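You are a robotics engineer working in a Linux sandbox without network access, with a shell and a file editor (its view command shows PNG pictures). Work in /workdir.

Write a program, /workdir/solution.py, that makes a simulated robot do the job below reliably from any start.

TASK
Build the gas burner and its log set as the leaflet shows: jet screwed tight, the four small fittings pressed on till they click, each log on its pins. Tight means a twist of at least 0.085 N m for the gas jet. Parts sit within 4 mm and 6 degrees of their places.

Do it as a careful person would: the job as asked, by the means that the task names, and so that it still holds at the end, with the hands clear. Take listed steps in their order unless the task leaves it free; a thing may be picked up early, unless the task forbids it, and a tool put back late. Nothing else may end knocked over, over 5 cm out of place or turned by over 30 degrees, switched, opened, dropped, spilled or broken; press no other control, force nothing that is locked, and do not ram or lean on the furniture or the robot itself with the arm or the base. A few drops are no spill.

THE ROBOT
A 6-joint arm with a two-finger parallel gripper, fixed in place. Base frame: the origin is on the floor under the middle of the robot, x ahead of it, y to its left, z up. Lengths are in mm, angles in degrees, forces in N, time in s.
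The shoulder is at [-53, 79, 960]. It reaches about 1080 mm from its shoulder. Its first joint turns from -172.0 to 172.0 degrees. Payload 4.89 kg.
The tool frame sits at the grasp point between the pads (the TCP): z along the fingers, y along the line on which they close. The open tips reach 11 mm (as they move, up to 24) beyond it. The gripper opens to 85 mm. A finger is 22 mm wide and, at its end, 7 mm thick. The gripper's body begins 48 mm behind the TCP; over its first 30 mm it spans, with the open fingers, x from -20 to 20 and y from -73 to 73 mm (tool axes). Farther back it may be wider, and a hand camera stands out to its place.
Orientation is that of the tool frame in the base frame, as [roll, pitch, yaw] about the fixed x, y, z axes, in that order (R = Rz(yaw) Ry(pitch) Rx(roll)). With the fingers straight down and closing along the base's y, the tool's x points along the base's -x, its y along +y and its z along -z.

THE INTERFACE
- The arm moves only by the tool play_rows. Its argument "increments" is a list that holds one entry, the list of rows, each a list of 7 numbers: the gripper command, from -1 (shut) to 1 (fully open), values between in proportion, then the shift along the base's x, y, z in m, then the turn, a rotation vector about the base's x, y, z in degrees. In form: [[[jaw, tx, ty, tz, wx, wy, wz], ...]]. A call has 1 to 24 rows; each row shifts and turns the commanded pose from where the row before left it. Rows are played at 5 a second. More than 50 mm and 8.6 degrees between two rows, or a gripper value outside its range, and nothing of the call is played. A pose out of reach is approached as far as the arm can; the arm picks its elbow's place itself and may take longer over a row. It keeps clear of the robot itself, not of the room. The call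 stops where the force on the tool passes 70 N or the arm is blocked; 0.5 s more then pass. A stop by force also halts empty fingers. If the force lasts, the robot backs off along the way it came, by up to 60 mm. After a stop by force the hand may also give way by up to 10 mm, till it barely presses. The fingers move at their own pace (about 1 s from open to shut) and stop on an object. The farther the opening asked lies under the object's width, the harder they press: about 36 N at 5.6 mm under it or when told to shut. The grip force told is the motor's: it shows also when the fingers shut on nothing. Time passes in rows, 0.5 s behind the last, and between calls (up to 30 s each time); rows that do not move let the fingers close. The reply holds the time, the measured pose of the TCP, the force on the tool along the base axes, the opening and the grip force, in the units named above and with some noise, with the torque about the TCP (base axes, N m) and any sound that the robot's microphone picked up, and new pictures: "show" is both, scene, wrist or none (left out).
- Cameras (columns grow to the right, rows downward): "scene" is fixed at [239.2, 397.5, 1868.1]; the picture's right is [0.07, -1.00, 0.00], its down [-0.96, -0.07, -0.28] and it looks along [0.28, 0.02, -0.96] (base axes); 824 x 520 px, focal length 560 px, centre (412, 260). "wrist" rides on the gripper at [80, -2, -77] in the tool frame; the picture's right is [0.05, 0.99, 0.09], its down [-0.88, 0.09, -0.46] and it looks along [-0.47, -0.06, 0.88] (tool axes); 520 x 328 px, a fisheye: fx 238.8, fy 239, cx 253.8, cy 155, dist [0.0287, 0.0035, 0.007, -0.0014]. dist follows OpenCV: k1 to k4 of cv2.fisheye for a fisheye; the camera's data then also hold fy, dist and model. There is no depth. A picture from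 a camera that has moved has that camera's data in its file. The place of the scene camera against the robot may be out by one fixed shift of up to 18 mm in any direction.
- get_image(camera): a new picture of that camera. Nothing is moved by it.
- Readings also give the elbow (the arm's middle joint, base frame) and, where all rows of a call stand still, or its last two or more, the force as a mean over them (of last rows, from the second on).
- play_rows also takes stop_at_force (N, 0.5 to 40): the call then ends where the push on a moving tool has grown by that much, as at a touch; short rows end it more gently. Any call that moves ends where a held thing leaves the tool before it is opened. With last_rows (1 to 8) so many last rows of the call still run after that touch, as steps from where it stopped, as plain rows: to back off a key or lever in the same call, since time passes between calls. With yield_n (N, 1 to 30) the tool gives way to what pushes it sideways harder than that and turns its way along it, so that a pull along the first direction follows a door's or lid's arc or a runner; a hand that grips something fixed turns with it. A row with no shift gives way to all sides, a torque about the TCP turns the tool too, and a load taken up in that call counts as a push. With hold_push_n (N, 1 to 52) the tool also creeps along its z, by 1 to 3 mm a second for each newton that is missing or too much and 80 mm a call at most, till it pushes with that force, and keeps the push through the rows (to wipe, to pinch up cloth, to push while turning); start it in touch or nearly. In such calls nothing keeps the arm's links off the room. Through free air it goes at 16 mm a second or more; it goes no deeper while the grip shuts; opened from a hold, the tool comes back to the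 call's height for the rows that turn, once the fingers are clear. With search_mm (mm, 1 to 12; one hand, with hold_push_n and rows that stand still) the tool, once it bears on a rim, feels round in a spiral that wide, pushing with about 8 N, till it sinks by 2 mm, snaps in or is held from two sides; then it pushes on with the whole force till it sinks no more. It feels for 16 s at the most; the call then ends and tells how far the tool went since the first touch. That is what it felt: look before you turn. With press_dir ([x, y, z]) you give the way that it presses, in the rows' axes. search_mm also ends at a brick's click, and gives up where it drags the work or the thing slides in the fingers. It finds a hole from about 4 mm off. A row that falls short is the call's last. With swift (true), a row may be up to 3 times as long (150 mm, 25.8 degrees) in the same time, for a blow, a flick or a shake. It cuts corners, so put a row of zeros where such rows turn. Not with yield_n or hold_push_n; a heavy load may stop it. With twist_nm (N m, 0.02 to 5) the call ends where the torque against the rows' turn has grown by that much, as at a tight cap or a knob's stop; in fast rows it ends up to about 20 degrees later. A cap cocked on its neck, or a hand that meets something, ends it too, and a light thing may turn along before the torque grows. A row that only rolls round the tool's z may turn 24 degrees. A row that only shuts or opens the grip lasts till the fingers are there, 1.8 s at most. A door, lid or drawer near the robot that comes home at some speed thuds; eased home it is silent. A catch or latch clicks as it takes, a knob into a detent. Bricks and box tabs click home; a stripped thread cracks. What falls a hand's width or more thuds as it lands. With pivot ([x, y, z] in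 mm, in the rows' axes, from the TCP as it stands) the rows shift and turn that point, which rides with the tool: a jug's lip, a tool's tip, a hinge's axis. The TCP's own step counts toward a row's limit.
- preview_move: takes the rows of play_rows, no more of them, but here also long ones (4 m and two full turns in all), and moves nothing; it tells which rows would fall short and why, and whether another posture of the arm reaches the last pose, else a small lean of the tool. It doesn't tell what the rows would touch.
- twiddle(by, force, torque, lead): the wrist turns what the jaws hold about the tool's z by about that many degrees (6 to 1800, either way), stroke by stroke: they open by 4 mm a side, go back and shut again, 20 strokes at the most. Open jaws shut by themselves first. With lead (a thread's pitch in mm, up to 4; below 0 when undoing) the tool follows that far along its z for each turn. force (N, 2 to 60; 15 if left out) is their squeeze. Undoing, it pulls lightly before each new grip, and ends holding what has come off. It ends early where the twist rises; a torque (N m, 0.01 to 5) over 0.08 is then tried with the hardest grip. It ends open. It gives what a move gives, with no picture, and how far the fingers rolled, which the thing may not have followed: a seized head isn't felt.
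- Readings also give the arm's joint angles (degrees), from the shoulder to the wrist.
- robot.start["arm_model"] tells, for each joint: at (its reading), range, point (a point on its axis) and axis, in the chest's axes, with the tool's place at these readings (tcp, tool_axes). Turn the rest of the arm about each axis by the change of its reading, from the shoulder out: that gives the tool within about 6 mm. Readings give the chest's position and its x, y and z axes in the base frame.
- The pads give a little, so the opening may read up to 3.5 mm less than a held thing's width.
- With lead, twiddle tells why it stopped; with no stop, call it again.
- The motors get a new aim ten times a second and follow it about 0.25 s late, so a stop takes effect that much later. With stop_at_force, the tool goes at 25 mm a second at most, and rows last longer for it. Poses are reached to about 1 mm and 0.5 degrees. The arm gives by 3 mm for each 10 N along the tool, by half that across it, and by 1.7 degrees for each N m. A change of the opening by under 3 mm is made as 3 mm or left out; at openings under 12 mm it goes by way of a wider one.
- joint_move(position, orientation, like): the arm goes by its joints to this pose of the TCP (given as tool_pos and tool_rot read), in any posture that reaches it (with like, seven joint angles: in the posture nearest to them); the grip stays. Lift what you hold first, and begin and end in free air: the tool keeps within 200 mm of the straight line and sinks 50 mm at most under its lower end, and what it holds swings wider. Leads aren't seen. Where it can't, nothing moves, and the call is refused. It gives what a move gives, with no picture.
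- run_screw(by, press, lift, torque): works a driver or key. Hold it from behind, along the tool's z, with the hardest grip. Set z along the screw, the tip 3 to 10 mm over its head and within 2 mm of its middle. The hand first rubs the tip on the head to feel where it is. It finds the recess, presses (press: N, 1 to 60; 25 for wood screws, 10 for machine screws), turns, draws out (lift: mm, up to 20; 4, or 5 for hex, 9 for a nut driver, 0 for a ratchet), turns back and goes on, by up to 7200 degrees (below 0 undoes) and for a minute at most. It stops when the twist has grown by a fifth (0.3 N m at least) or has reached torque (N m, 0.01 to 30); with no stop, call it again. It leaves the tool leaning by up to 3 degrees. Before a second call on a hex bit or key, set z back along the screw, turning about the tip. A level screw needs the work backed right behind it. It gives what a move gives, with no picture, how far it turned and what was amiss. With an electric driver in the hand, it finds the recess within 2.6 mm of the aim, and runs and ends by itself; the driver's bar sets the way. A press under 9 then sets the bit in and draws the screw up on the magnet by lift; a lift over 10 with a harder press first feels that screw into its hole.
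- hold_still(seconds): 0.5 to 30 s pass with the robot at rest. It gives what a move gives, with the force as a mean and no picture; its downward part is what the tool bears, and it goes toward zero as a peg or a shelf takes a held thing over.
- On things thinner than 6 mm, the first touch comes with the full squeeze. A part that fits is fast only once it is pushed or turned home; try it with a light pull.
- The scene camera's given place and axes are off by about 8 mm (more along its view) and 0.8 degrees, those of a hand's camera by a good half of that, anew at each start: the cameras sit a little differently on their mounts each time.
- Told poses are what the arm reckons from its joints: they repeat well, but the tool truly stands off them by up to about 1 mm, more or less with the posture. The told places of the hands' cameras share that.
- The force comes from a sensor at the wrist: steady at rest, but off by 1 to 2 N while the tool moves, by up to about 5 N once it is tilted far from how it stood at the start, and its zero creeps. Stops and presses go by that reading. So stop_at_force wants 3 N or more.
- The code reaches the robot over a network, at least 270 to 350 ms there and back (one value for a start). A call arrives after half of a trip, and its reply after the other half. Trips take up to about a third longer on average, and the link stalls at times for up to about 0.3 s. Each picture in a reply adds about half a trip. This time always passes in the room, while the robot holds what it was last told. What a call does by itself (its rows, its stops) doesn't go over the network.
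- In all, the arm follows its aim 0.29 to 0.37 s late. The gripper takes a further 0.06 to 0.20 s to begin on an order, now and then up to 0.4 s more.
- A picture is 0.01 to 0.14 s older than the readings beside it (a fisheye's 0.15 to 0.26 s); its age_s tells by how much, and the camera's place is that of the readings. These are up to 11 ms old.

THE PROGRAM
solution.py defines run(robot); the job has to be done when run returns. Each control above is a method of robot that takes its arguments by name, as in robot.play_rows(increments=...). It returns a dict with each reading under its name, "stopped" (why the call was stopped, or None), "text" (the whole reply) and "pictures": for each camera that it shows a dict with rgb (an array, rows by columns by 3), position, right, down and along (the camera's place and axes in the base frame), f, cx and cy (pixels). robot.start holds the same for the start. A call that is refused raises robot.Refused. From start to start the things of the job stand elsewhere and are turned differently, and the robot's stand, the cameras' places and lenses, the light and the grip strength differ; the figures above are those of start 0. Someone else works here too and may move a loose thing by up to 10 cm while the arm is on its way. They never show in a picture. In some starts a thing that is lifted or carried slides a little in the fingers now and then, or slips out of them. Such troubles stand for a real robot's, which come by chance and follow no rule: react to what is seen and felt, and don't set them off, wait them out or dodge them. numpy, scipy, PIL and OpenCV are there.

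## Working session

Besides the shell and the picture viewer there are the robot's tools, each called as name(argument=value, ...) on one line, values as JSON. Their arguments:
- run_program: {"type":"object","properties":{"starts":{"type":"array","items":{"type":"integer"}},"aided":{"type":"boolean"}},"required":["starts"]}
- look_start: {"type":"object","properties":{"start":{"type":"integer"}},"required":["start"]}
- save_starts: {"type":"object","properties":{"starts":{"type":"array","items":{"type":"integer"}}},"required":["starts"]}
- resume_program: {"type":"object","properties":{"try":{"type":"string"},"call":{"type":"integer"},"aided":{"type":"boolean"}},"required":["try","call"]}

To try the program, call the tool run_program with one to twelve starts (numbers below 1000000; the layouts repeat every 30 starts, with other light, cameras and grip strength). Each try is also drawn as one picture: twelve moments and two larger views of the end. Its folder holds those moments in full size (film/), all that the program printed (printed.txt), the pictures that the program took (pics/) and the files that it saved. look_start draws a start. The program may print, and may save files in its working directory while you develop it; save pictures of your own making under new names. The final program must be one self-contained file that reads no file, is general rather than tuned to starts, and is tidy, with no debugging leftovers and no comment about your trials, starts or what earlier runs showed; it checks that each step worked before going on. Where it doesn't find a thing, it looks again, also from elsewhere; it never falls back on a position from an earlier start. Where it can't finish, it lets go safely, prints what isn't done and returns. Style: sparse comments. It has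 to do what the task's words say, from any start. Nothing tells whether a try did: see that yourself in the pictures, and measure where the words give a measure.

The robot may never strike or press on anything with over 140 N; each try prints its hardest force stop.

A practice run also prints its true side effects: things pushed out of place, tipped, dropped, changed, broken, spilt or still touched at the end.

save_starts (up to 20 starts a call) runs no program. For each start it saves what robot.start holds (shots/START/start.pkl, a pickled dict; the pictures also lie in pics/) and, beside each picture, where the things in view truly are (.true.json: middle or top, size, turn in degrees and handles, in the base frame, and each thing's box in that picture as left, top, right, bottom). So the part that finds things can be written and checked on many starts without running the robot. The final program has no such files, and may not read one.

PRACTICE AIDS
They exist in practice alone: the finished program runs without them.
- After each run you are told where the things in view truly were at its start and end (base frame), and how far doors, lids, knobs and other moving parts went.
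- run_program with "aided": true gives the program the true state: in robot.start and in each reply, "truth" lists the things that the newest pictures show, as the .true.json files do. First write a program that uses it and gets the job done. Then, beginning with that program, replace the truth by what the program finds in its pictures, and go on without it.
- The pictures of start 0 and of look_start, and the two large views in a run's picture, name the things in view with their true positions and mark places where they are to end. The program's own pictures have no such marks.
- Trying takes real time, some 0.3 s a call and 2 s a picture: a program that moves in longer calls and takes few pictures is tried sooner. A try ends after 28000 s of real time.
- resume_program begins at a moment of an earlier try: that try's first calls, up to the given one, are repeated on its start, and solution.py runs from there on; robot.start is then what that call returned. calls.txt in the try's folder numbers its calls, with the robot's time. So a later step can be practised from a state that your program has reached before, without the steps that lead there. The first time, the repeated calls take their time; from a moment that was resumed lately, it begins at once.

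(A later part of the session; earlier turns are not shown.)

View /workdir/dev/v.png

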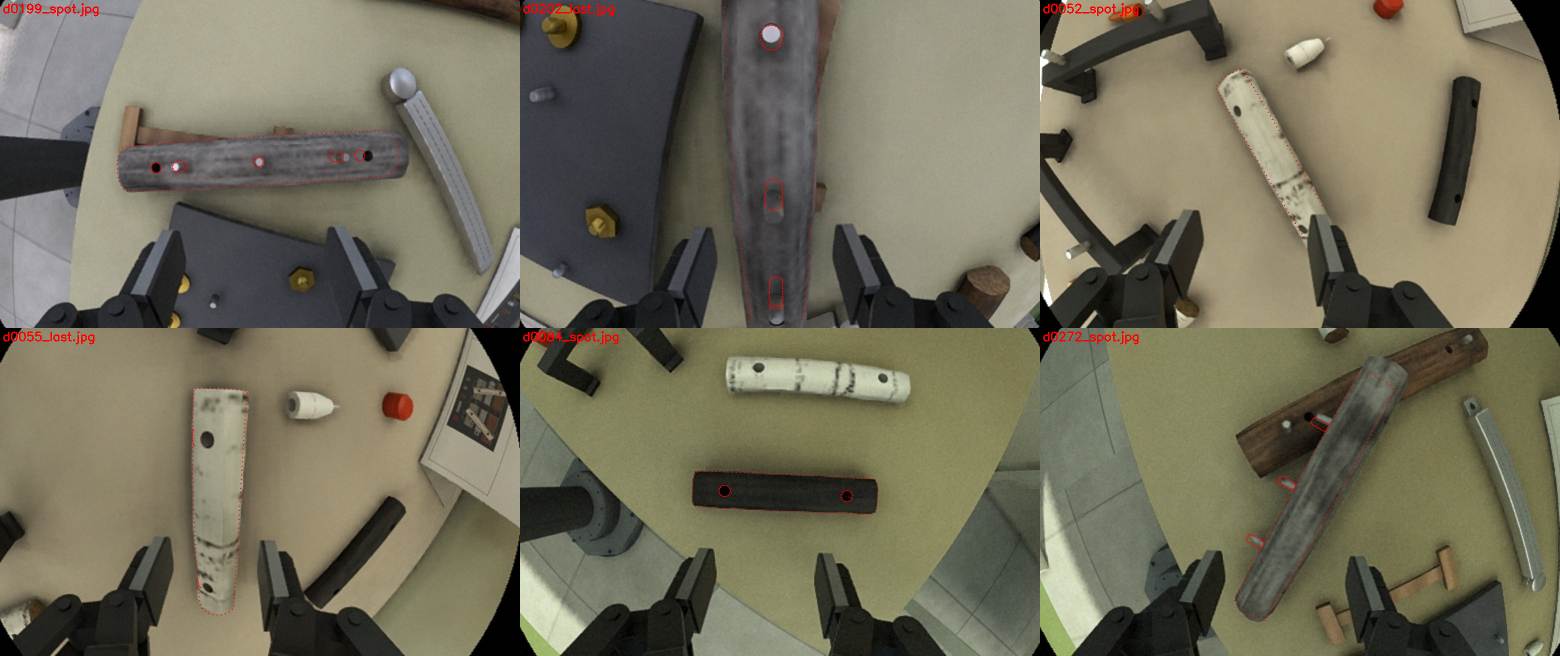

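```bash
cd /workdir && cp -r dev/src dev/bak/5 && wc -l dev/src/* && cat dev/src/01* dev/src/02* dev/src/03*
```

```text
   92 dev/src/01_geometry.py
  187 dev/src/02_models.py
  223 dev/src/03_vision.py
  246 dev/src/04_finding.py
  204 dev/src/05_arm.py
  148 dev/src/06_grasps.py
  225 dev/src/07_bench.py
  230 dev/src/08_hands.py
  195 dev/src/09_job.py
 1750 total
"""Builds the gas log burner: jet, burner bar, four fittings, two grate bars, five logs.

Lengths are in mm and angles in degrees; a pose is a 4 x 4 matrix in the base frame.
"""
import itertools
from collections import namedtuple
from contextlib import suppress
from functools import lru_cache

import cv2
import numpy as np
from scipy.spatial import ConvexHull
from scipy.spatial.transform import Rotation

norm = np.linalg.norm
UP = np.array([0.0, 0.0, 1.0])


class Trouble(Exception):
    """A step did not work."""


# ---------------------------------------------------------------- poses

def unit(v):
    v = np.asarray(v, float)
    return v / np.maximum(norm(v, axis=-1, keepdims=True), 1e-12)


def turn(vector):
    return cv2.Rodrigues(np.radians(np.asarray(vector, float)))[0]


def turn_vector(R):
    return Rotation.from_matrix(R).as_rotvec(degrees=True)


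def rx(a):
    return turn((a, 0, 0))


def ry(a):
    return turn((0, a, 0))


def rz(a):
    return turn((0, 0, a))


def pose(p=(0, 0, 0), R=np.eye(3)):
    T = np.eye(4)
    T[:3, :3], T[:3, 3] = R, p
    return T


def inverse(T):
    return np.linalg.inv(T)


def apply(T, points):
    return np.asarray(points, float) @ T[:3, :3].T + T[:3, 3]


def twist(x):
    return pose(x[:3], turn(x[3:6]))


def shifted(T, d):
    return pose(T[:3, 3] + d, T[:3, :3])


def bearing(v):
    return np.degrees(np.arctan2(v[1], v[0]))


def heading(a):
    return rz(a)[:, 0]


def angle_between(a, b):
    return np.degrees(np.arccos(np.clip(unit(a) @ unit(b), -1, 1)))


def swing(a, b):
    """The least turn that takes the direction a to b."""
    return turn(unit(np.cross(a, b)) * angle_between(a, b))


def wrap(a, period=360):
    return (a + period / 2) % period - period / 2


# ---------------------------------------------------------------- shapes of the kit

class Solid:
    """A convex piece of one material; trust tells how exact its outline is."""

    def __init__(self, tone, points, trust=1.0):
        self.tone, self.points, self.trust = tone, np.array(points, float), trust
        hull = ConvexHull(self.points)
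        self.faces = self.points[hull.simplices]
        distinct = np.unique(np.round(hull.equations, 4), axis=0, return_index=True)[1]
        self.planes = hull.equations[distinct]
        self.box = np.array([self.points.min(0), self.points.max(0)])
        self.middle = self.box.mean(0)
        self.radius = norm(self.points - self.middle, axis=1).max()


class Shape:
    def __init__(self, *solids):
        self.solids, self.bulk = solids, [s for s in solids if s.tone != 'hole']
        self.points = np.vstack([s.points for s in self.bulk])
        self.box = np.array([self.points.min(0), self.points.max(0)])
        self.middle = self.box.mean(0)
        self.radius = norm(self.points - self.middle, axis=1).max()
        self.boxes = np.array([s.box for s in self.bulk])
        self.tone, self._skin = solids[0].tone, None

    def core(self):
        """The solids of the main material."""
        return Shape(*[s for s in self.solids if s.tone == self.tone])

    def holds(self, points):
        return np.any([(points @ s.planes[:, :3].T + s.planes[:, 3]).max(-1) < 0 for s in self.bulk], axis=0)

    def skin(self):
        """Points all over the surface."""
        if self._skin is None:
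            step = 3.0 if self.radius < 200 else 8.0
            points = []
            for a, b, c in np.vstack([s.faces for s in self.bulk]):
                n = int(max(norm(a - b), norm(b - c), norm(c - a)) / step) + 1
                i, j = np.nonzero(np.add.outer(np.arange(n + 1), np.arange(n + 1)) <= n)
                points.append(a + np.outer(i / n, b - a) + np.outer(j / n, c - a))
            points = np.vstack(points)
            self._skin = points[np.unique(np.floor(points / step), axis=0, return_index=True)[1]]
        return self._skin


def block(tone, xs, ys, zs, trust=1.0):
    return Solid(tone, list(itertools.product(xs, ys, zs)), trust)


def bevelled(tone, xs, ys, zs, bevel, trust=1.0):
    points = np.array(list(itertools.product(xs, ys, zs)))
    inward = bevel * np.sign(points.mean(0) - points)
    return Solid(tone, np.vstack([points + inward * (1 - axis) for axis in np.eye(3)]), trust)


def lathe(tone, profile, at=(0, 0), sides=24, trust=1.0):
    angles = (np.arange(sides) + 0.5) * 2 * np.pi / sides
    return Solid(tone, [(at[0] + r * np.cos(a), at[1] + r * np.sin(a), z)
                        for r, z in profile for a in angles], trust)


def rod(tone, r, low, high, at=(0, 0), sides=24):
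    return lathe(tone, [(r, low), (r, high)], at, sides)


def pin(low, high, at, tone='pin'):
    return lathe(tone, [(3.5, low), (3.5, high - 2.5), (2.3, high)], at, 16)


def log_shape(tone, half, r, axis, top, hole, pins=()):
    angles = np.arange(32) * np.pi / 16
    body = Solid(tone, [(x, r * np.cos(a), np.clip(axis + min(r, 21.4) * np.sin(a), 0, top))
                        for x in (-half, half) for a in angles], 0.1)
    holes = [rod('hole', 4.15, *span, (x, 0)) for x in (-hole, hole) for span in ((top - 1, top + 0.1), (-0.1, 1))]
    return Shape(body, *holes, *[pin(top, top + 15, (x, 0)) for x in pins])


def grate_shape():
    solids = [block('iron', (-76.6, 76.6), (-8.7, 8.7), (45.5, 55))]
    for s in (-1, 1):
        solids += [block('iron', (s * 59.3, s * 76.7), (-8.5, 8.5), (5.6, 45.5)),
                   block('iron', (s * 59.3, s * 76.7), (-15.6, 15.6), (0, 5.6)),
                   pin(55, 77.5, (s * 45, 0))]
    return Shape(*solids)


def bar_shape():
    ports = [rod('hole', 0.85, 22.1, 22.25, (x, y), 8) for x in range(-99, 100, 6) for y in (-4.5, 4.5)]
    return Shape(block('shine', (-107.5, 112.5), (-12.3, 12.3), (21.2, 22.2), 0.4),
                 lathe('shine', [(14, 20.6), (10, 22.2)], (-122, 0), trust=0.4),
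                 bevelled('steel', (-107.5, 112.9), (-12.7, 12.7), (4.2, 21.8), 1, 0.1),
                 lathe('steel', [(14.5, 0), (14.5, 20.4)], (-122, 0), trust=0.1),
                 block('pin', (112.9, 130.8), (-8.9, 8.9), (11, 12)),
                 block('steel', (112.9, 130.8), (-8.9, 8.9), (4, 11), 0.1),
                 rod('hole', 3.7, 11.5, 12.1, (122, 0)), *ports)


DECK = 16.0
SPINE = 17.5
STUDS = {'pilot hood': -85, 'spark electrode': -40, 'flame sensor': 5, 'igniter button': 110}
STUD_ROW = -86.4


def pan_shape():
    solids = [bevelled('pan', (-154.8, 154.8), (-107.25, 107.25), (4, DECK), 1),
              block('pan', (-90, 90), (-50, 50), (0, 4)),
              block('label', (29.9, 82.1), (-92, -80.8), (DECK, DECK + 0.3)),
              rod('brass', 12, DECK, 22.2, (-122, SPINE), 6),
              rod('brass', 3.4, 22.2, 30, (-122, SPINE), 12),
              rod('pin', 7.9, DECK, 38, (122, SPINE)),
              rod('pin', 2.8, 38, 50, (122, SPINE), 12)]
    for x in STUDS.values():
        solids += [rod('brass', 10.4, DECK, 20.2, (x, STUD_ROW)),
                   pin(20.2, 30, (x, STUD_ROW), 'brass')]
    for x, y in itertools.product((-80, 80), (-68, 68)):
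        solids.append(rod('pin', 2.8, DECK, 30, (x, SPINE + y), 12))
    return Shape(*solids)


SHAPES = {
    'burner pan': pan_shape(),
    'leaflet': Shape(block('card', (-210, 210), (4, 193), (0, 3)),
                     Solid('paper', [(x, y, z) for x in (-210, 210)
                                     for y, z in ((0, 0), (135, 265), (138, 263), (4, 0))])),
    'wooden rest': Shape(block('wood', (-62, 62), (-8, 8), (0, 6)),
                         *[block('wood', (s * 62, s * 78), (-25, 25), (0, 8)) for s in (-1, 1)]),
    'gas jet': Shape(rod('brass', 10.3, 0, 12.2, sides=6),
                     lathe('brass', [(6, 12.2), (6, 16), (2.8, 19)])),
    'burner bar': bar_shape(),
    'pilot hood': Shape(lathe('brass', [(8.3, 0), (8.3, 15.3), (5, 19.2)]),
                        rod('brass', 4.9, 19.2, 27.8),
                        lathe('brass', [(8.8, 27.8), (8.8, 30.4), (2.5, 36)])),
    'spark electrode': Shape(lathe('white', [(8.4, 0), (8.4, 18), (5.4, 28.6)]),
                             rod('pin', 1.1, 28.6, 40, sides=8)),
    'flame sensor': Shape(lathe('copper', [(8.3, 0), (8.3, 14.7), (4.2, 17.7)]),
                          lathe('copper', [(4.2, 17.7), (4.2, 36), (1.8, 44)])),
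    'igniter button': Shape(lathe('red', [(11.8, 0), (11.8, 18.2), (9.3, 21.2)]), rod('hole', 4.1, -0.1, 0.1)),
    'grate bar': grate_shape(),
    'oak log': log_shape('oak', 139.7, 23, 14.6, 34.2, 80, (-100, 0, 100)),
    'ash log': log_shape('ash', 114.8, 20, 15, 34.2, 80, (-58, 0, 58)),
    'birch log': log_shape('white', 74.6, 14.3, 10.8, 24.2, 49.7),
    'charred log': log_shape('iron', 69.8, 14.4, 10.8, 24.2, 45),
}
SHAPES['studs'] = Shape(*[s for s in SHAPES['burner pan'].solids if s.tone != 'pan'])


class Thing:
    def __init__(self, name, T):
        self.name, self.shape, self.T = name, SHAPES[name], T
        self.fell = False

    def middle(self):
        return apply(self.T, self.shape.middle)

    def spin(self, angle):
        centre = apply(self.T, self.shape.core().middle)
        self.T = pose(centre, rz(angle)) @ pose(-centre) @ self.T


# ---------------------------------------------------------------- shape of the hand

def tip_reach(width):
    """How far the fingertips reach beyond the TCP."""
    return np.sqrt(57.5 ** 2 - (width / 2 - 5.6) ** 2) - 33


@lru_cache(None)
def hand_boxes(width):
    """Low and high corners of the boxes that fill the hand: four for the fingertips, the camera's last."""
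    z, h = tip_reach(width), width / 2
    boxes = []
    for half, inner, outer, back, front in ((11, h, h + 7.5, z - 38, z), (9, h + 7.5, h + 12.5, z - 38, z - 6),
                                            (14, h + 1, h + 32, z - 62, z - 38),
                                            (20, min(h + 1, 8), max(h + 32, 68), -88, z - 62)):
        boxes += [((-half, s * inner, back), (half, s * outer, front)) for s in (-1, 1)]
    boxes += [((-20, -45, -106), (20, 45, -62)), ((-40, -40, -290), (40, 40, -104)),
              ((-60, -21, -125), (-20, 21, -85)), ((40, -20, -132), (102, 20, -82))]
    return np.sort(np.array(boxes, float), axis=1)


@lru_cache(None)
def hand_shape(width):
    return Shape(*[block('hand', *(box + [[-0.8], [0.8]]).T) for box in hand_boxes(width)[:-1]])


# ---------------------------------------------------------------- pictures and outline fitting

class View:
    """A picture, its camera, and the hand as it stood when it was taken."""

    def __init__(self, picture, tool=None, width=85):
        self.rgb = picture['rgb']
        U, _, Vt = np.linalg.svd(np.array([picture['right'], picture['down'], picture['along']]).T)
        self.told = self.T = pose(picture['position'], U @ Vt)
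        self.f = np.array([picture['f'], picture.get('fy', picture['f'])])
        self.c = np.array([picture['cx'], picture['cy']])
        self.k = picture['dist'] if picture.get('model') == 'fisheye' else None
        self.tool = tool
        self.hand = [] if tool is None else [(hand_shape(round(width)), tool)]
        r, g, b = cv2.split(self.rgb.astype(np.float32))
        self.channels = cv2.GaussianBlur(np.dstack([(r + g + b) / 3, 1.2 * (r - g), (r + g) / 2 - b]),
                                         (0, 0), 0.5)
        r, g, b = cv2.split(np.log(cv2.GaussianBlur(self.rgb.astype(np.float32), (0, 0), 0.7) + 12))
        self.shades = np.dstack([(r + g + b) / 3, r - g, g - b])
        self.chances, self.covers = {}, {}

    def again(self, mount):
        """The same picture, with a better value for the camera's error."""
        self.T, self.covers = self.told @ mount, {}
        return self

    def bulge(self, angle):
        a = angle * angle
        return 1 + a * (self.k[0] + a * (self.k[1] + a * (self.k[2] + a * self.k[3])))

    def pixels(self, local):
        if self.k is None:
            return local[..., :2] / np.maximum(local[..., 2:], 1e-3) * self.f + self.c
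        r = np.hypot(local[..., 0], local[..., 1]) + 1e-9
        angle = np.minimum(np.arctan2(r, local[..., 2]), 1.5)
        return local[..., :2] * (angle * self.bulge(angle) / r)[..., None] * self.f + self.c

    def project(self, points):
        return self.pixels(apply(inverse(self.T), points))

    def rays(self, uv):
        m = (np.asarray(uv, float) - self.c) / self.f
        if self.k is None:
            return unit(np.concatenate([m, np.ones_like(m[..., :1])], -1)) @ self.T[:3, :3].T
        r = angle = norm(m, axis=-1, keepdims=True) + 1e-9
        for _ in range(6):
            angle = r / self.bulge(angle)
        return np.concatenate([m * np.sin(angle) / r, np.cos(angle)], -1) @ self.T[:3, :3].T

    def inside(self, uv, margin=5):
        rows, cols = self.rgb.shape[:2]
        ok = (uv >= margin).all(-1) & (uv[..., 0] < cols - 1 - margin) & (uv[..., 1] < rows - 1 - margin)
        if self.k is not None:
            ok &= norm(uv - (cols / 2, rows / 2), axis=-1) < 0.52 * cols
        return ok

    def mask(self, scene=()):
        """One where neither the hand nor the scene is in the picture, at half size."""
        if not self.covers:
            rows, cols = self.rgb.shape[:2]
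            uv = np.dstack(np.meshgrid(np.arange(0, cols, 2), np.arange(0, rows, 2)))
            self.covers = {'frame': self.inside(uv, 3), 'rays': self.rays(uv).reshape(-1, 3) @ self.T[:3, :3]}
        free = self.covers['frame'].copy()
        for shape, T in (*self.hand, *scene):
            key = shape, T.tobytes()
            if key not in self.covers:
                self.covers[key] = cast([(shape, inverse(self.T) @ T)], np.zeros(3), self.covers['rays']) < 0
            free &= self.covers[key].reshape(free.shape)
        return np.float32(free)

    def shades_at(self, points):
        uv = self.project(points)
        return sample(self.shades, uv[None])[0][sample(self.mask(), uv[None] / 2)[0] > 0.99]


def sample(image, uv, mode=cv2.INTER_LINEAR):
    uv = np.asarray(uv, np.float32)
    return cv2.remap(image, uv[..., 0], uv[..., 1], mode, borderMode=cv2.BORDER_REPLICATE)


def passes(rays, centre, radius):
    along = rays @ centre
    return (centre @ centre - along ** 2 < radius ** 2) & (along > -radius)


def cast(scene, origin, rays):
    """Index of the first solid that each ray meets, or -1."""
    nearest, first, k = np.full(len(rays), np.inf), np.full(len(rays), -1), 0
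    for shape, T in scene:
        o = (origin - T[:3, 3]) @ T[:3, :3]
        near = np.nonzero(passes(rays, apply(T, shape.middle) - origin, shape.radius))[0]
        d = rays[near] @ T[:3, :3]
        for solid in shape.solids:
            close = passes(d, solid.middle - o, solid.radius) if len(near) else near
            if close.any():
                i, slope = near[close], d[close] @ solid.planes[:, :3].T
                t = -(solid.planes[:, :3] @ o + solid.planes[:, 3]) / np.where(slope == 0, 1e-9, slope)
                enter = np.where(slope < 0, t, -np.inf).max(1)
                leave = np.where(slope >= 0, t, np.inf).min(1)
                hit = (enter < leave) & (enter > 0) & (enter < nearest[i])
                nearest[i[hit]], first[i[hit]] = enter[hit], k
            k += 1
    return first


def outline(view, shape, T, others=()):
    """Visible outline of a shape: points in its own frame, their pixels, outward normals and solids."""
    eye = apply(inverse(T), view.T[:3, 3])
    rows = [np.zeros((0, 7))]
    for k, solid in enumerate(shape.solids):
        if solid.radius * view.f[0] < 1.9 * norm(solid.middle - eye):
            continue
        d = unit(solid.points - eye)
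        ahead = unit(d.mean(0))
        if (d @ ahead).min() < 0.05:
            continue
        side = unit(np.cross(ahead, (0.3, 0.5, 0.81)))
        flat = np.c_[d @ side, d @ np.cross(ahead, side)] / (d @ ahead)[:, None]
        i = cv2.convexHull(np.float32(flat * 1000), returnPoints=False)[:, 0]
        j = np.roll(i, -1)
        length = norm(d[i] - d[j], axis=1) * view.f[0] + 1e-9
        ends = np.r_[0, np.cumsum(length)]
        step = 1.5 if ends[-1] < 300 else 4.0
        at = np.arange(step / 2, ends[-1], step)
        e = np.searchsorted(ends, at, side='right') - 1
        a, b = solid.points[i[e]], solid.points[j[e]]
        t = (at - ends[e]) / length[e]
        wa, wb = (1 - t) * norm(b - eye, axis=1), t * norm(a - eye, axis=1)
        out = unit(np.cross(a - eye, b - eye))
        out *= -np.sign(out @ ahead)[:, None]
        rows.append(np.c_[a + (b - a) * (wb / (wa + wb))[:, None], out, np.full(len(e), k)])
    rows = np.vstack(rows)
    points, out, origin = apply(T, rows[:, :3]), rows[:, 3:6] @ T[:3, :3].T, view.T[:3, 3]
    uv, rays = view.project(points), unit(points - origin)
    scene = [(shape, T), *others, *view.hand]
    tones = np.array([s.tone for part, _ in scene for s in part.solids] + ['table'])
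    inner = cast(scene, origin, unit(rays - out * 0.5 / view.f[0]))
    outer = cast(scene, origin, unit(rays + out / view.f[0]))
    ok = view.inside(uv) & (inner == rows[:, 6]) & (tones[inner] != tones[outer]) & (tones[outer] != 'hand')
    normals = unit(view.project(points + 0.1 * out) - uv)
    return rows[ok, :3], uv[ok], normals[ok], [shape.solids[k] for k in inner[ok]]


def find_edges(view, uv, normals, hole, reach):
    """Offset along each normal of the likeliest edge, and its contrast."""
    steps = np.arange(-reach - 1.5, reach + 1.6, 0.5)
    profile = sample(view.channels, uv[:, None] + normals[:, None] * steps[:, None], cv2.INTER_CUBIC)
    change = profile[:, 3:] - profile[:, :-3]
    contrast = norm(change, axis=2)
    contrast[hole] = np.maximum(change[hole, :, 0], 0) * 60 / (profile[hole, :, 0].max(1, keepdims=True) + 10)
    at = (steps[3:] + steps[:-3]) / 2
    mid = contrast[:, 1:-1]
    worth = mid * (mid >= contrast[:, :-2]) * (mid > contrast[:, 2:]) * np.exp(-0.6 * (at[1:-1] / reach) ** 2)
    row, j = np.arange(len(uv)), worth.argmax(1) + 1
    a, b, c = contrast[row, j - 1], contrast[row, j], contrast[row, j + 1]
    found = worth.max(1) > 0
    offset = at[j] + 0.25 * (a - c) / np.minimum(a - 2 * b + c, -1e-6)
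    return np.where(found, offset, reach), np.where(found, b, 0)


def fit_outline(place, spread, shape, views, others=(), reaches=(5, 3, 2, 1.5)):
    """Adjusts parameters x until the shape's outline lies on the edges in the pictures.

    place(x, view) gives the camera's and the shape's pose; spread tells how far x may stray from zero.
    Returns x and the share of the outline that lies on an edge.
    """
    spread = np.array(spread, float)
    x, agree = np.zeros(len(spread)), 0.0
    for reach in reaches:
        marks = []
        for view in views:
            view.T, T = place(x, view)
            points, uv, normals, solids = outline(view, shape, T, others)
            if len(points):
                offset, contrast = find_edges(view, uv, normals, np.array([s.tone == 'hole' for s in solids]), reach)
                marks.append((view, points, uv + normals * offset[:, None], normals,
                              np.clip((contrast - 4) / 25, 0, 1), [s.trust for s in solids]))
        if not marks:
            return x, 0.0

        def misses(y):
            out = []
            for view, points, target, normals, *_ in marks:
                camera, T = place(y, view)
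                out.append(((view.pixels(apply(inverse(camera) @ T, points)) - target) * normals).sum(1))
            return np.concatenate(out)

        weight, trust = [np.concatenate([m[k] for m in marks]) for k in (4, 5)]
        miss = misses(x)
        slope = np.array([misses(x + 0.01 * e) - miss for e in np.eye(len(x))]).T / 0.01
        step = np.zeros(len(x))
        for scale in np.geomspace(reach / 2, max(0.35, reach / 6), 8):
            w = weight * trust ** min(1, 2 / reach) / (1 + ((miss + slope @ step) / scale) ** 2)
            step = -np.linalg.solve(slope.T @ (slope * w[:, None]) + np.diag(spread ** -2),
                                    slope.T @ (w * miss) + x / spread ** 2)
        x = x + step
        agree = np.average((abs(miss + slope @ step) * trust ** 0.4 < 0.8) & (weight > 0.15), weights=trust)
    return x, agree


def fit_pose(shape, T, views, spread, others=(), axes=np.eye(3), reaches=(5, 3, 2, 1.5), about=None, starts=()):
    """Refines a pose, also from other starts; spread limits its shifts and turns along the given axes."""
    frame = pose(apply(T, shape.middle) if about is None else about, axes)
    best = T, -1.0
    for start in (np.zeros(6), *starts):
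        local = twist(start) @ inverse(frame) @ T
        x, agree = fit_outline(lambda y, view: (view.T, frame @ twist(y) @ local),
                               spread, shape, views, others, reaches)
        if agree > best[1] + 0.05:
            best = frame @ twist(x) @ local, agree
    return best


def calibrate(pan, views, mount, others=(), reaches=(9, 7, 5, 4, 3, 2, 1.5, 1.5)):
    """Finds the pan's pose together with the error of the hand camera's told place."""
    def place(x, view):
        return view.told @ mount @ twist(x[4:]), pan @ pose(x[:3], rz(x[3]))

    x, agree = fit_outline(place, [20, 20, 20, 5, 4, 4, 7, 0.6, 0.6, 0.6],
                           SHAPES['burner pan'], views, others, reaches)
    return pan @ pose(x[:3], rz(x[3])), mount @ twist(x[4:]), agree
```

```bash
cd /workdir && cat dev/src/04* dev/src/05* 
```

```text
# ---------------------------------------------------------------- finding things

# Mean and spread of log brightness against the table, and of log red/green and green/blue against the pan.
TONES = {
    'white': ((0.28, 0.03, 0.07), (0.22, 0.03, 0.04)),
    'shine': ((0.06, 0.01, 0.04), (0.22, 0.025, 0.035)),
    'paper': ((-0.05, 0.03, 0.08), (0.35, 0.03, 0.045)),
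    'ash': ((-0.40, 0.07, 0.09), (0.25, 0.035, 0.045)),
    'pan': ((-0.55, 0.0, 0.0), (0.17, 0.02, 0.025)),
    'iron': ((-1.0, 0.04, 0.05), (0.22, 0.04, 0.06)),
    'oak': ((-0.79, 0.27, 0.30), (0.24, 0.05, 0.10)),
    'wood': ((-0.15, 0.23, 0.30), (0.22, 0.05, 0.11)),
    'brass': ((-0.50, 0.26, 0.72), (0.36, 0.08, 0.22)),
    'copper': ((-0.59, 0.55, 0.57), (0.34, 0.12, 0.22)),
    'red': ((-0.59, 0.96, 0.09), (0.25, 0.16, 0.20)),
}


class Palette:
    """Tells the kit's materials from the table, in the light and colour cast of this camera."""

    def __init__(self, pan, views):
        around = np.stack(np.meshgrid(np.arange(-190, 191, 5.0), np.arange(-140, 141, 5.0), [DECK]), -1)
        beyond = np.maximum(abs(around[..., 0]) - 155, abs(around[..., 1]) - 107)
        deck, table = [np.median(np.vstack([v.shades_at(apply(pan, around[zone])) for v in views]), axis=0)
                       for zone in (beyond < -10, beyond > 20)]
        self.neutral, self.table = deck * (0, 1, 1), (table - deck) * (0, 1, 1)
        self.level = table[0]

    def chance(self, view, tone):
        """Per pixel, how likely it shows this material (or the table)."""
        if not view.chances:
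            shades = view.shades - np.float32(self.neutral)
            plain = shades[::2, ::2][view.mask() > 0]
            plain = plain[(abs(plain[:, 1:] - self.table[1:]) < (0.035, 0.05)).all(1), 0]
            shades[..., 0] -= np.percentile(plain, 60) if len(plain) > 800 else self.level

            def density(mean, spread):
                d = ((shades - np.float32(mean)) / np.float32(spread)) ** 2 @ np.ones(3, np.float32)
                return (1 + d / 12) ** -7.5 / np.float32(np.prod(spread))

            table = density(self.table, (0.15, 0.02, 0.032)) \
                + 0.1 * density(self.table - (0.35, 0, 0), (0.2, 0.028, 0.05))
            kinds = {name: 0.3 * density(*TONES[name]) for name in TONES}
            kit = sum(kinds.values())
            view.chances = {name: np.float16(own / (0.9 * own + 0.1 * kit + table + 0.5)) for name, own in kinds.items()}
            view.chances['table'] = np.float16(table / (table + kit + 0.5))
        return np.float32(view.chances[tone])


class Chart:
    """A level grid over a convex area, onto which pictures are laid."""

    def __init__(self, area, step, margin=0):
        low, high = area.min(0) - margin, area.max(0) + margin + step
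        self.xy = np.dstack(np.meshgrid(np.arange(low[0], high[0], step), np.arange(low[1], high[1], step)))
        self.within = cv2.fillConvexPoly(np.zeros(self.xy.shape[:2], np.uint8), np.int32((area - low) / step), 1) > 0
        self.step = step

    def lay(self, views, images, masks, height):
        """The mean of the images on the plane at this height; zero where none sees it."""
        rows, cols = self.within.shape
        coarse = np.dstack(np.meshgrid(np.arange(-2.5, cols + 6, 4), np.arange(-2.5, rows + 6, 4)))
        points = np.dstack([self.xy[0, 0] + coarse * self.step, np.full(coarse.shape[:2], height)])
        total, weights = 0, 0.02
        for view, image, mask in zip(views, images, masks):
            found = np.dstack([view.project(points), unit(points - view.T[:3, 3])[..., 2] ** 4])
            found = cv2.resize(np.float32(found), None, fx=4, fy=4)[4:4 + rows, 4:4 + cols]
            weight = sample(mask, found[..., :2] / 2) * found[..., 2]
            total = total + np.atleast_3d(sample(image, found[..., :2])) * weight[..., None]
            weights = weights + weight
        return total / weights[..., None]

    def peaks(self, score, count, apart):
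        score = np.where(self.within, score, -9)
        for _ in range(count):
            at = np.unravel_index(score.argmax(), score.shape)
            yield at, score[at]
            score[norm(self.xy - self.xy[at], axis=2) < apart] = -9


def disc(centre, radius):
    return np.array([centre[:2] + radius * heading(a)[:2] for a in range(0, 360, 30)])


def resting(name, R):
    """The pose of a part that is turned by R, lies on the plane z = 0 and has its middle over the origin."""
    shape = SHAPES[name]
    return pose([*-(R @ shape.middle)[:2], -(shape.points @ R.T)[:, 2].min()], R)


SMALL = 'gas jet', 'igniter button', 'pilot hood', 'spark electrode', 'flame sensor'
SQUAT = 'gas jet', 'igniter button'
# The ways in which a part may lie, the usual one first.
LIES = {
    'gas jet': [np.eye(3), ry(90)],
    'igniter button': [np.eye(3), ry(90), ry(180)],
    'pilot hood': [ry(89), np.eye(3)],
    'spark electrode': [ry(90), np.eye(3)],
    'flame sensor': [ry(101), np.eye(3)],
    'grate bar': [np.eye(3), rx(98)],
    'burner bar': [rx(a) for a in (0, 90, -90, 180)],
    'oak log': [rx(a) for a in (0, 48, 90, 124)],
    'ash log': [rx(a) for a in (0, 52, 90, 123)],
    'birch log': [rx(a) for a in (0, 52, 90)],
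    'charred log': [rx(a) for a in (0, 52, 90)],
}


def roll_of(thing):
    """How far a log or the burner bar has rolled over."""
    angle = np.degrees(np.arctan2(thing.T[2, 1], thing.T[2, 2]))
    return angle if abs(angle) > 30 and thing.name not in (*SMALL, 'grate bar') else 0


@lru_cache(None)
def stencils(name, way, step):
    """Height of a part's widest section, and for each yaw that section and the rim round it."""
    shape, lie = SHAPES[name].core(), resting(name, LIES.get(name, [np.eye(3)])[way])
    n = int((norm(apply(lie, shape.points)[:, :2], axis=1).max() * 1.12 + 12) / step)
    grid = np.dstack(np.meshgrid(*[np.arange(-n, n + 1) * step] * 2))

    def section(T, height):
        return shape.holds(apply(inverse(T), np.dstack([grid, np.full(grid.shape[:2], height)])))

    heights = np.arange(1.5, 54, 2)
    areas = np.array([section(lie, h).sum() for h in heights])
    height = heights[areas > 0.98 * areas.max()].mean()
    span = 360 if abs(lie[2, 2]) < 0.9 or name == 'burner bar' else 1 if name in SMALL else 180
    out = []
    for yaw in np.arange(0, span, 15 if name in SMALL else 5):
        inside = section(pose(R=rz(yaw)) @ lie, height)
        away = cv2.distanceTransform(np.uint8(~inside), cv2.DIST_L2, 5) * step
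        depth = cv2.distanceTransform(np.uint8(inside), cv2.DIST_L2, 5).max() * step
        rim = (away > 3 + 0.06 * depth) & (away < 10 + 0.2 * depth)
        out.append((pose(R=rz(yaw)) @ lie, np.float32(inside / inside.sum()), np.float32(rim / rim.sum())))
    return height, out


def match(chart, name, way, floor, layer):
    """Candidate poses of a part; layer(height) tells where it looks like the part and like its surroundings."""
    height, turns = stencils(name, way, chart.step)
    like, unlike = cv2.split(layer(floor + height))
    best, which = np.full(like.shape, -9, np.float32), np.zeros(like.shape, int)
    for k, (_, inside, rim) in enumerate(turns):
        score = cv2.filter2D(like, -1, inside, borderType=0) + cv2.filter2D(unlike, -1, rim, borderType=0)
        which[score > best] = k
        best = np.maximum(best, score)
    for at, score in chart.peaks(best, 3, max(12, 0.3 * SHAPES[name].radius)):
        yield shifted(turns[which[at]][0], [*chart.xy[at], floor]), score


def find_pan(views, centre):
    """The pan's pose and the camera's error, from a dark grey oblong on a light, warm ground."""
    chart, images = Chart(disc(centre, 450), 6, 150), []
    for view in views:
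        warm = view.shades @ np.float32([1, 1.5, 1.5])
        warm = np.clip(warm - np.percentile(warm[::2, ::2][view.mask() > 0], 70), -1, 0)
        images.append(np.dstack([-warm, warm]))
    masks = [v.mask() for v in views]
    found = []
    for T, _ in match(chart, 'burner pan', 0, centre[2], lambda z: chart.lay(views, images, masks, z)):
        for flip in (0, 180):
            found.append(calibrate(T @ pose(R=rz(flip)), views, np.eye(4)))
    return max(found, key=lambda f: f[2])


class Table:
    """The table top's height and outline, and the wall along its far edge."""

    def __init__(self, pan, views, palette):
        self.height, chart = pan[2, 3], Chart(disc(pan[:3, 3], 950), 5)
        bare = chart.lay(views, [palette.chance(v, 'table') for v in views], [v.mask() for v in views], self.height)
        solid = cv2.morphologyEx(np.uint8(bare[..., 0] > 0.7), cv2.MORPH_OPEN, np.ones((5, 5)))
        _, labels, stats, _ = cv2.connectedComponentsWithStats(cv2.dilate(solid, np.ones((9, 9))))
        top = (labels == 1 + stats[1:, 4].argmax()) & (solid > 0)
        self.area = cv2.convexHull(np.float32(chart.xy[top]))[:, 0]
        a, b, c, _ = cv2.boxPoints(cv2.minAreaRect(self.area))
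        back = unit(min(a - b, c - b, key=norm))
        back *= np.sign(back @ ((a + c) / 2 - SHOULDER[:2]))
        self.wall = np.r_[back, 0], (self.area @ back).max()

    def inset(self, thing):
        points = apply(thing.T, list(itertools.product(*thing.shape.box.T)))
        return min(cv2.pointPolygonTest(self.area, (float(x), float(y)), True) for x, y, _ in points)


def patches(name, views, palette, table, others):
    """Candidate poses of a large thing, from the patch that it hides of the table top."""
    chart = Chart(table.area, 5, 60)
    images = [1 - 2 * palette.chance(v, 'table') for v in views]
    hidden = chart.lay(views, images, [v.mask(others) for v in views], table.height)[..., 0] * chart.within
    return [T for T, _ in match(chart, name, 0, table.height, lambda z: np.dstack([hidden, -hidden]))]


def find_leaflet(pan, views, palette, table):
    found = []
    for T in patches('leaflet', views, palette, table, [(pan.shape, pan.T)]):
        thing = Thing('leaflet', T)
        if T[:3, 1] @ (thing.middle() - SHOULDER) < 0:
            thing.spin(180)
        found.append((thing, settle(thing, views, (), 20, (9, 6, 4, 3, 2, 1.5))))
    return max(found, key=lambda f: f[1])[0]


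def settle(thing, views, others=(), spread=6.0, reaches=(4, 3, 2, 1.5), shifts=()):
    """Refines the pose of a thing that lies still; returns the share of its outline that agrees."""
    tipping = (3, 4, 1.5) if thing.name == 'burner bar' and len(views) > 1 else (0.05, 0.05, 0.05)
    thing.T, agree = fit_pose(thing.shape, thing.T, views, (spread, spread, *tipping, 10), others,
                              rz(bearing(thing.T[:3, 0])), reaches, starts=[(d, 0, 0, 0, 0, 0) for d in shifts])
    return agree


def spins(name, T):
    """Turns of a lying part that its stencil hardly tells apart."""
    if abs(T[2, 2]) < 0.9:
        return range(0, 360, 30 if name in SQUAT else 180)
    return {'burner bar': (0, 180), 'gas jet': (0, 20, 40)}.get(name, (0,))


def find(name, views, palette, floor, area, known, ways=(0,), ground='table'):
    """The likeliest place of a part among what the known things leave uncovered, and its worth."""
    shape, others = SHAPES[name], [(t.shape, t.T) for t in known]
    chart = Chart(area, 2 if name in SMALL else 3.5, shape.radius)
    floor += 2 * (name == 'burner bar')
    masks, images = [v.mask(others) for v in views], []
    for view in views:
        own, bare = palette.chance(view, shape.tone), palette.chance(view, ground)
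        images.append(np.dstack([own - bare, 0.5 * bare - own]))
    reaches = (6, 4, 3, 2, 1.5) if name in SMALL else (7, 5, 3, 2, 1.5)
    shifts = () if name in SMALL or len(views) > 5 else (-5, 5, -10, 10, -16, 16)
    best = None, 0
    for way in ways:
        for T, score in match(chart, name, way, floor, lambda z: chart.lay(views, images, masks, z)):
            # Upside down a part has the same outline, and is told only by its bore.
            score *= 1.08 if name in SMALL and T[2, 2] < -0.9 else 1
            if score < max(0.2, best[1]):
                break
            for angle in spins(name, T):
                thing = Thing(name, T)
                thing.spin(angle)
                worth = score * settle(thing, views, others, 6, reaches, shifts)
                best = max(best, (thing, worth), key=lambda b: b[1])
    return best


# ---------------------------------------------------------------- the arm

SHOULDER = np.array([60.0, 0.0, 960.0])
UPPER_ARM, FOREARM, SIDE_STEP, WRIST_LINK, TOOL_LENGTH = 425.0, 392.0, 134.0, 100.0, 242.0
STRETCH, FOLD = 814.0, 230.0


def posture(T):
    """Base turn, wrist radius, TCP height and the three wrist angles that give a tool pose."""
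    wrist = T[:3, 3] - TOOL_LENGTH * T[:3, 2] - SHOULDER
    base = bearing(wrist) - np.degrees(np.arcsin(min(1, SIDE_STEP / norm(wrist[:2]))))
    out, left = heading(base), heading(base + 90)
    link = unit(np.cross(T[:3, 2], left))
    spin = np.degrees(np.arctan2(T[:3, 1] @ link, -T[:3, 0] @ link))
    return np.array([base, (wrist - WRIST_LINK * link) @ out, T[2, 3],
                     np.degrees(np.arctan2(link[2], link @ out)), angle_between(T[:3, 2], left), spin])


def linkage(q):
    """Tool axes and the three wrist joints' places, from the forearm on, of a posture."""
    base, radius, height, lift, sway, spin = q
    R = rz(base) @ ry(-lift) @ rx(90 - sway) @ ry(180) @ rz(spin)
    link = rz(base) @ ry(-lift)[:, 0]
    first = SHOULDER + radius * heading(base)
    first[2] = height - TOOL_LENGTH * R[2, 2] - WRIST_LINK * link[2]
    second = first + SIDE_STEP * heading(base + 90)
    return R, np.array([first, second, second + WRIST_LINK * link])


def tool_pose(q):
    """The tool pose of a posture, drawn in as far as the arm's length asks."""
    rise = linkage(q)[1][0, 2] - SHOULDER[2]
    R, joints = linkage([q[0], min(q[1], np.sqrt(max(STRETCH ** 2 - rise ** 2, 0))), *q[2:]])
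    return pose(joints[2] + TOOL_LENGTH * R[:, 2], R)


def reachable(T):
    q = posture(T)
    span = norm(linkage(q)[1][0] - SHOULDER)
    return FOLD < span <= STRETCH + 0.01 and q[1] > 150 and -108 < q[0] < 120 and abs(q[5]) < 171 \
        and abs(q[3]) < 75 and 20 < q[4] < 160


def between(A, B, step=45.0, angle=8.0):
    """Poses along the straight way from A to B."""
    d, w = B[:3, 3] - A[:3, 3], turn_vector(B[:3, :3] @ A[:3, :3].T)
    n = max(1, int(np.ceil(max(norm(d) / step, norm(w) / angle))))
    return [pose(A[:3, 3] + d * k / n, turn(w * k / n) @ A[:3, :3]) for k in range(1, n + 1)]


def sweep(a, b):
    """Poses along the even change from one posture to another."""
    change = abs(b - a) * (14, 1, 1, 6, 6, 5.5)
    n = max(1, int(np.ceil(norm(change) / 38)))
    return [tool_pose(a + (b - a) * k / n) for k in range(1, n + 1)]


class Arm:
    def __init__(self, robot):
        self.robot, self.opening, self.mount = robot, 85.0, np.eye(4)
        self.heard, self.holding = '', 0
        self.read(robot.start)
        picture = robot.start['pictures'].get('wrist') or robot.get_image(camera='wrist')['pictures']['wrist']
        self.camera = inverse(self.T) @ View(picture).told

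    def read(self, reply):
        self.T = pose(reply['tool_pos'], Rotation.from_euler('xyz', reply['tool_rot'], degrees=True).as_matrix())
        self.force, self.torque = np.array(reply['ft_force']), np.array(reply['ft_torque'])
        self.width = reply['width']
        self.heard += str(reply.get('heard', ''))
        if self.holding and (self.width < self.holding - 5 or 'left the tool' in str(reply['stopped'])):
            self.holding = 0
            raise Trouble('the part slipped out of the fingers')
        return reply['stopped']

    def play(self, steps, **options):
        """Plays steps of shift and turn; returns why the arm stopped early, if it did."""
        jaw = float(np.clip(self.opening / 42.5 - 1, -1, 1))
        rows = [[jaw, *(float(v) / 1000 for v in s[:3]), *(float(v) for v in s[3:])] for s in steps]
        options.setdefault('show', 'none')
        for k in range(0, len(rows), 24):
            stop = self.read(self.robot.play_rows(increments=[rows[k:k + 24]], **options))
            if stop:
                return stop
        return None

    def follow(self, poses, **options):
        steps, last = [], self.T
        for target in poses:
            for T in between(last, target, 48.0, 8.4):
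                steps.append([*(T[:3, 3] - last[:3, 3]), *turn_vector(T[:3, :3] @ last[:3, :3].T)])
                last = T
        return self.play(steps + [np.zeros(6)], **options)

    def line(self, T, step=20.0, **options):
        return self.follow(between(self.T, T, step, 5.0), **options)

    def trim(self, T):
        """Takes out what is left of the error, in the whole steps that the arm resolves."""
        for _ in range(3):
            d, w = T[:3, 3] - self.T[:3, 3], turn_vector(T[:3, :3] @ self.T[:3, :3].T)
            step = np.r_[np.round(d) * (abs(d) > 0.62), np.round(2 * w) / 2 * (abs(w) > 0.3)]
            if not step.any():
                return
            n = int(max(norm(d) / 10, norm(w) / 3)) + 1
            self.play([step / n] * n + [np.zeros(6)])

    def slide(self, d, step, force=None):
        """A straight shift that ends early at a touch of the given force."""
        n = max(1, int(np.ceil(norm(d) / step - 1e-6)))
        options = {'stop_at_force': force} if force else {}
        return self.play([np.r_[np.asarray(d) / n, 0, 0, 0]] * n, **options)

    def jaws(self, opening):
        self.opening = opening
        return self.play([np.zeros(6)] * 3)

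    def look(self):
        picture = self.robot.get_image(camera='wrist')['pictures']['wrist']
        return View(picture, self.T, self.width).again(self.mount)

    def aimed(self, target, distance, R):
        """The tool pose with axes R whose camera looks at the target."""
        return pose(target - R @ (self.camera[:3, 3] + distance * self.camera[:3, 2]), R)


def backed(T, distance):
    return shifted(T, -distance * T[:3, 2])


def raised(T, height):
    return tool_pose(posture(shifted(T, height * UP)))


def hand_axes(side, pitch=0.0):
    """Fingers down with the camera toward the given bearing, then swung toward that side."""
    return rz(side) @ rx(180) @ ry(pitch)


# ---------------------------------------------------------------- clearance

def box_gap(boxes, points):
    """Least signed distance of the points from any of the boxes."""
    d = abs(points[:, None] - boxes.mean(1)) - (boxes[:, 1] - boxes[:, 0]) / 2
    return (norm(np.maximum(d, 0), axis=2) + np.minimum(d.max(2), 0)).min()


CORNERS = np.array(list(itertools.product((0, 1), repeat=3)))


def corners(boxes, T):
    return apply(T, boxes[:, CORNERS, (0, 1, 2)].reshape(-1, 3))


class Room:
    """The table, the wall behind it and what stands on it."""

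    FAR = 30.0

    def __init__(self, table, things):
        self.table, self.things = table, things

    def bounds_gap(self, points, floor=True):
        gap = self.table.wall[1] - (points @ self.table.wall[0]).max()
        return min(gap, points[:, 2].min() - self.table.height) if floor else gap

    def gap(self, boxes, T, floor=True):
        points, back = corners(boxes, T), inverse(T)
        gap = min(self.FAR, self.bounds_gap(points, floor))
        for thing in self.things:
            if gap < 0:
                break
            if box_gap(boxes, apply(back, thing.middle())[None]) - thing.shape.radius > gap:
                continue
            skin = apply(back @ thing.T, thing.shape.skin())
            skin = skin[((skin > boxes[:, 0].min(0) - gap) & (skin < boxes[:, 1].max(0) + gap)).all(1)]
            if len(skin):
                gap = min(gap, box_gap(boxes, skin))
            if gap < 4 and thing.shape.holds(apply(inverse(thing.T), points)).any():
                gap = min(gap, -1)
        return gap

    def arm_gap(self, T):
        first, second, third = linkage(posture(T))[1]
        inward = unit(SHOULDER - first)
        balls = np.array([first, second, third, (first + second) / 2, (second + third) / 2,
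                          first + 90 * inward, first + 180 * inward])
        gap = min(self.FAR, self.bounds_gap(balls) - 65)
        for thing in self.things:
            if norm(balls - thing.middle(), axis=1).min() - thing.shape.radius - 65 < gap:
                skin = apply(thing.T, thing.shape.skin()[::3])
                gap = min(gap, norm(skin[:, None] - balls, axis=2).min() - 65)
        return gap

    def finger_gap(self, T, width):
        return self.gap(hand_boxes(round(width))[:4], T, floor=False)

    def body_gap(self, T, width):
        return min(self.gap(hand_boxes(round(width))[4:], T), self.arm_gap(T))

    def hand_gap(self, T, width):
        return min(self.gap(hand_boxes(round(width)), T), self.arm_gap(T))
```

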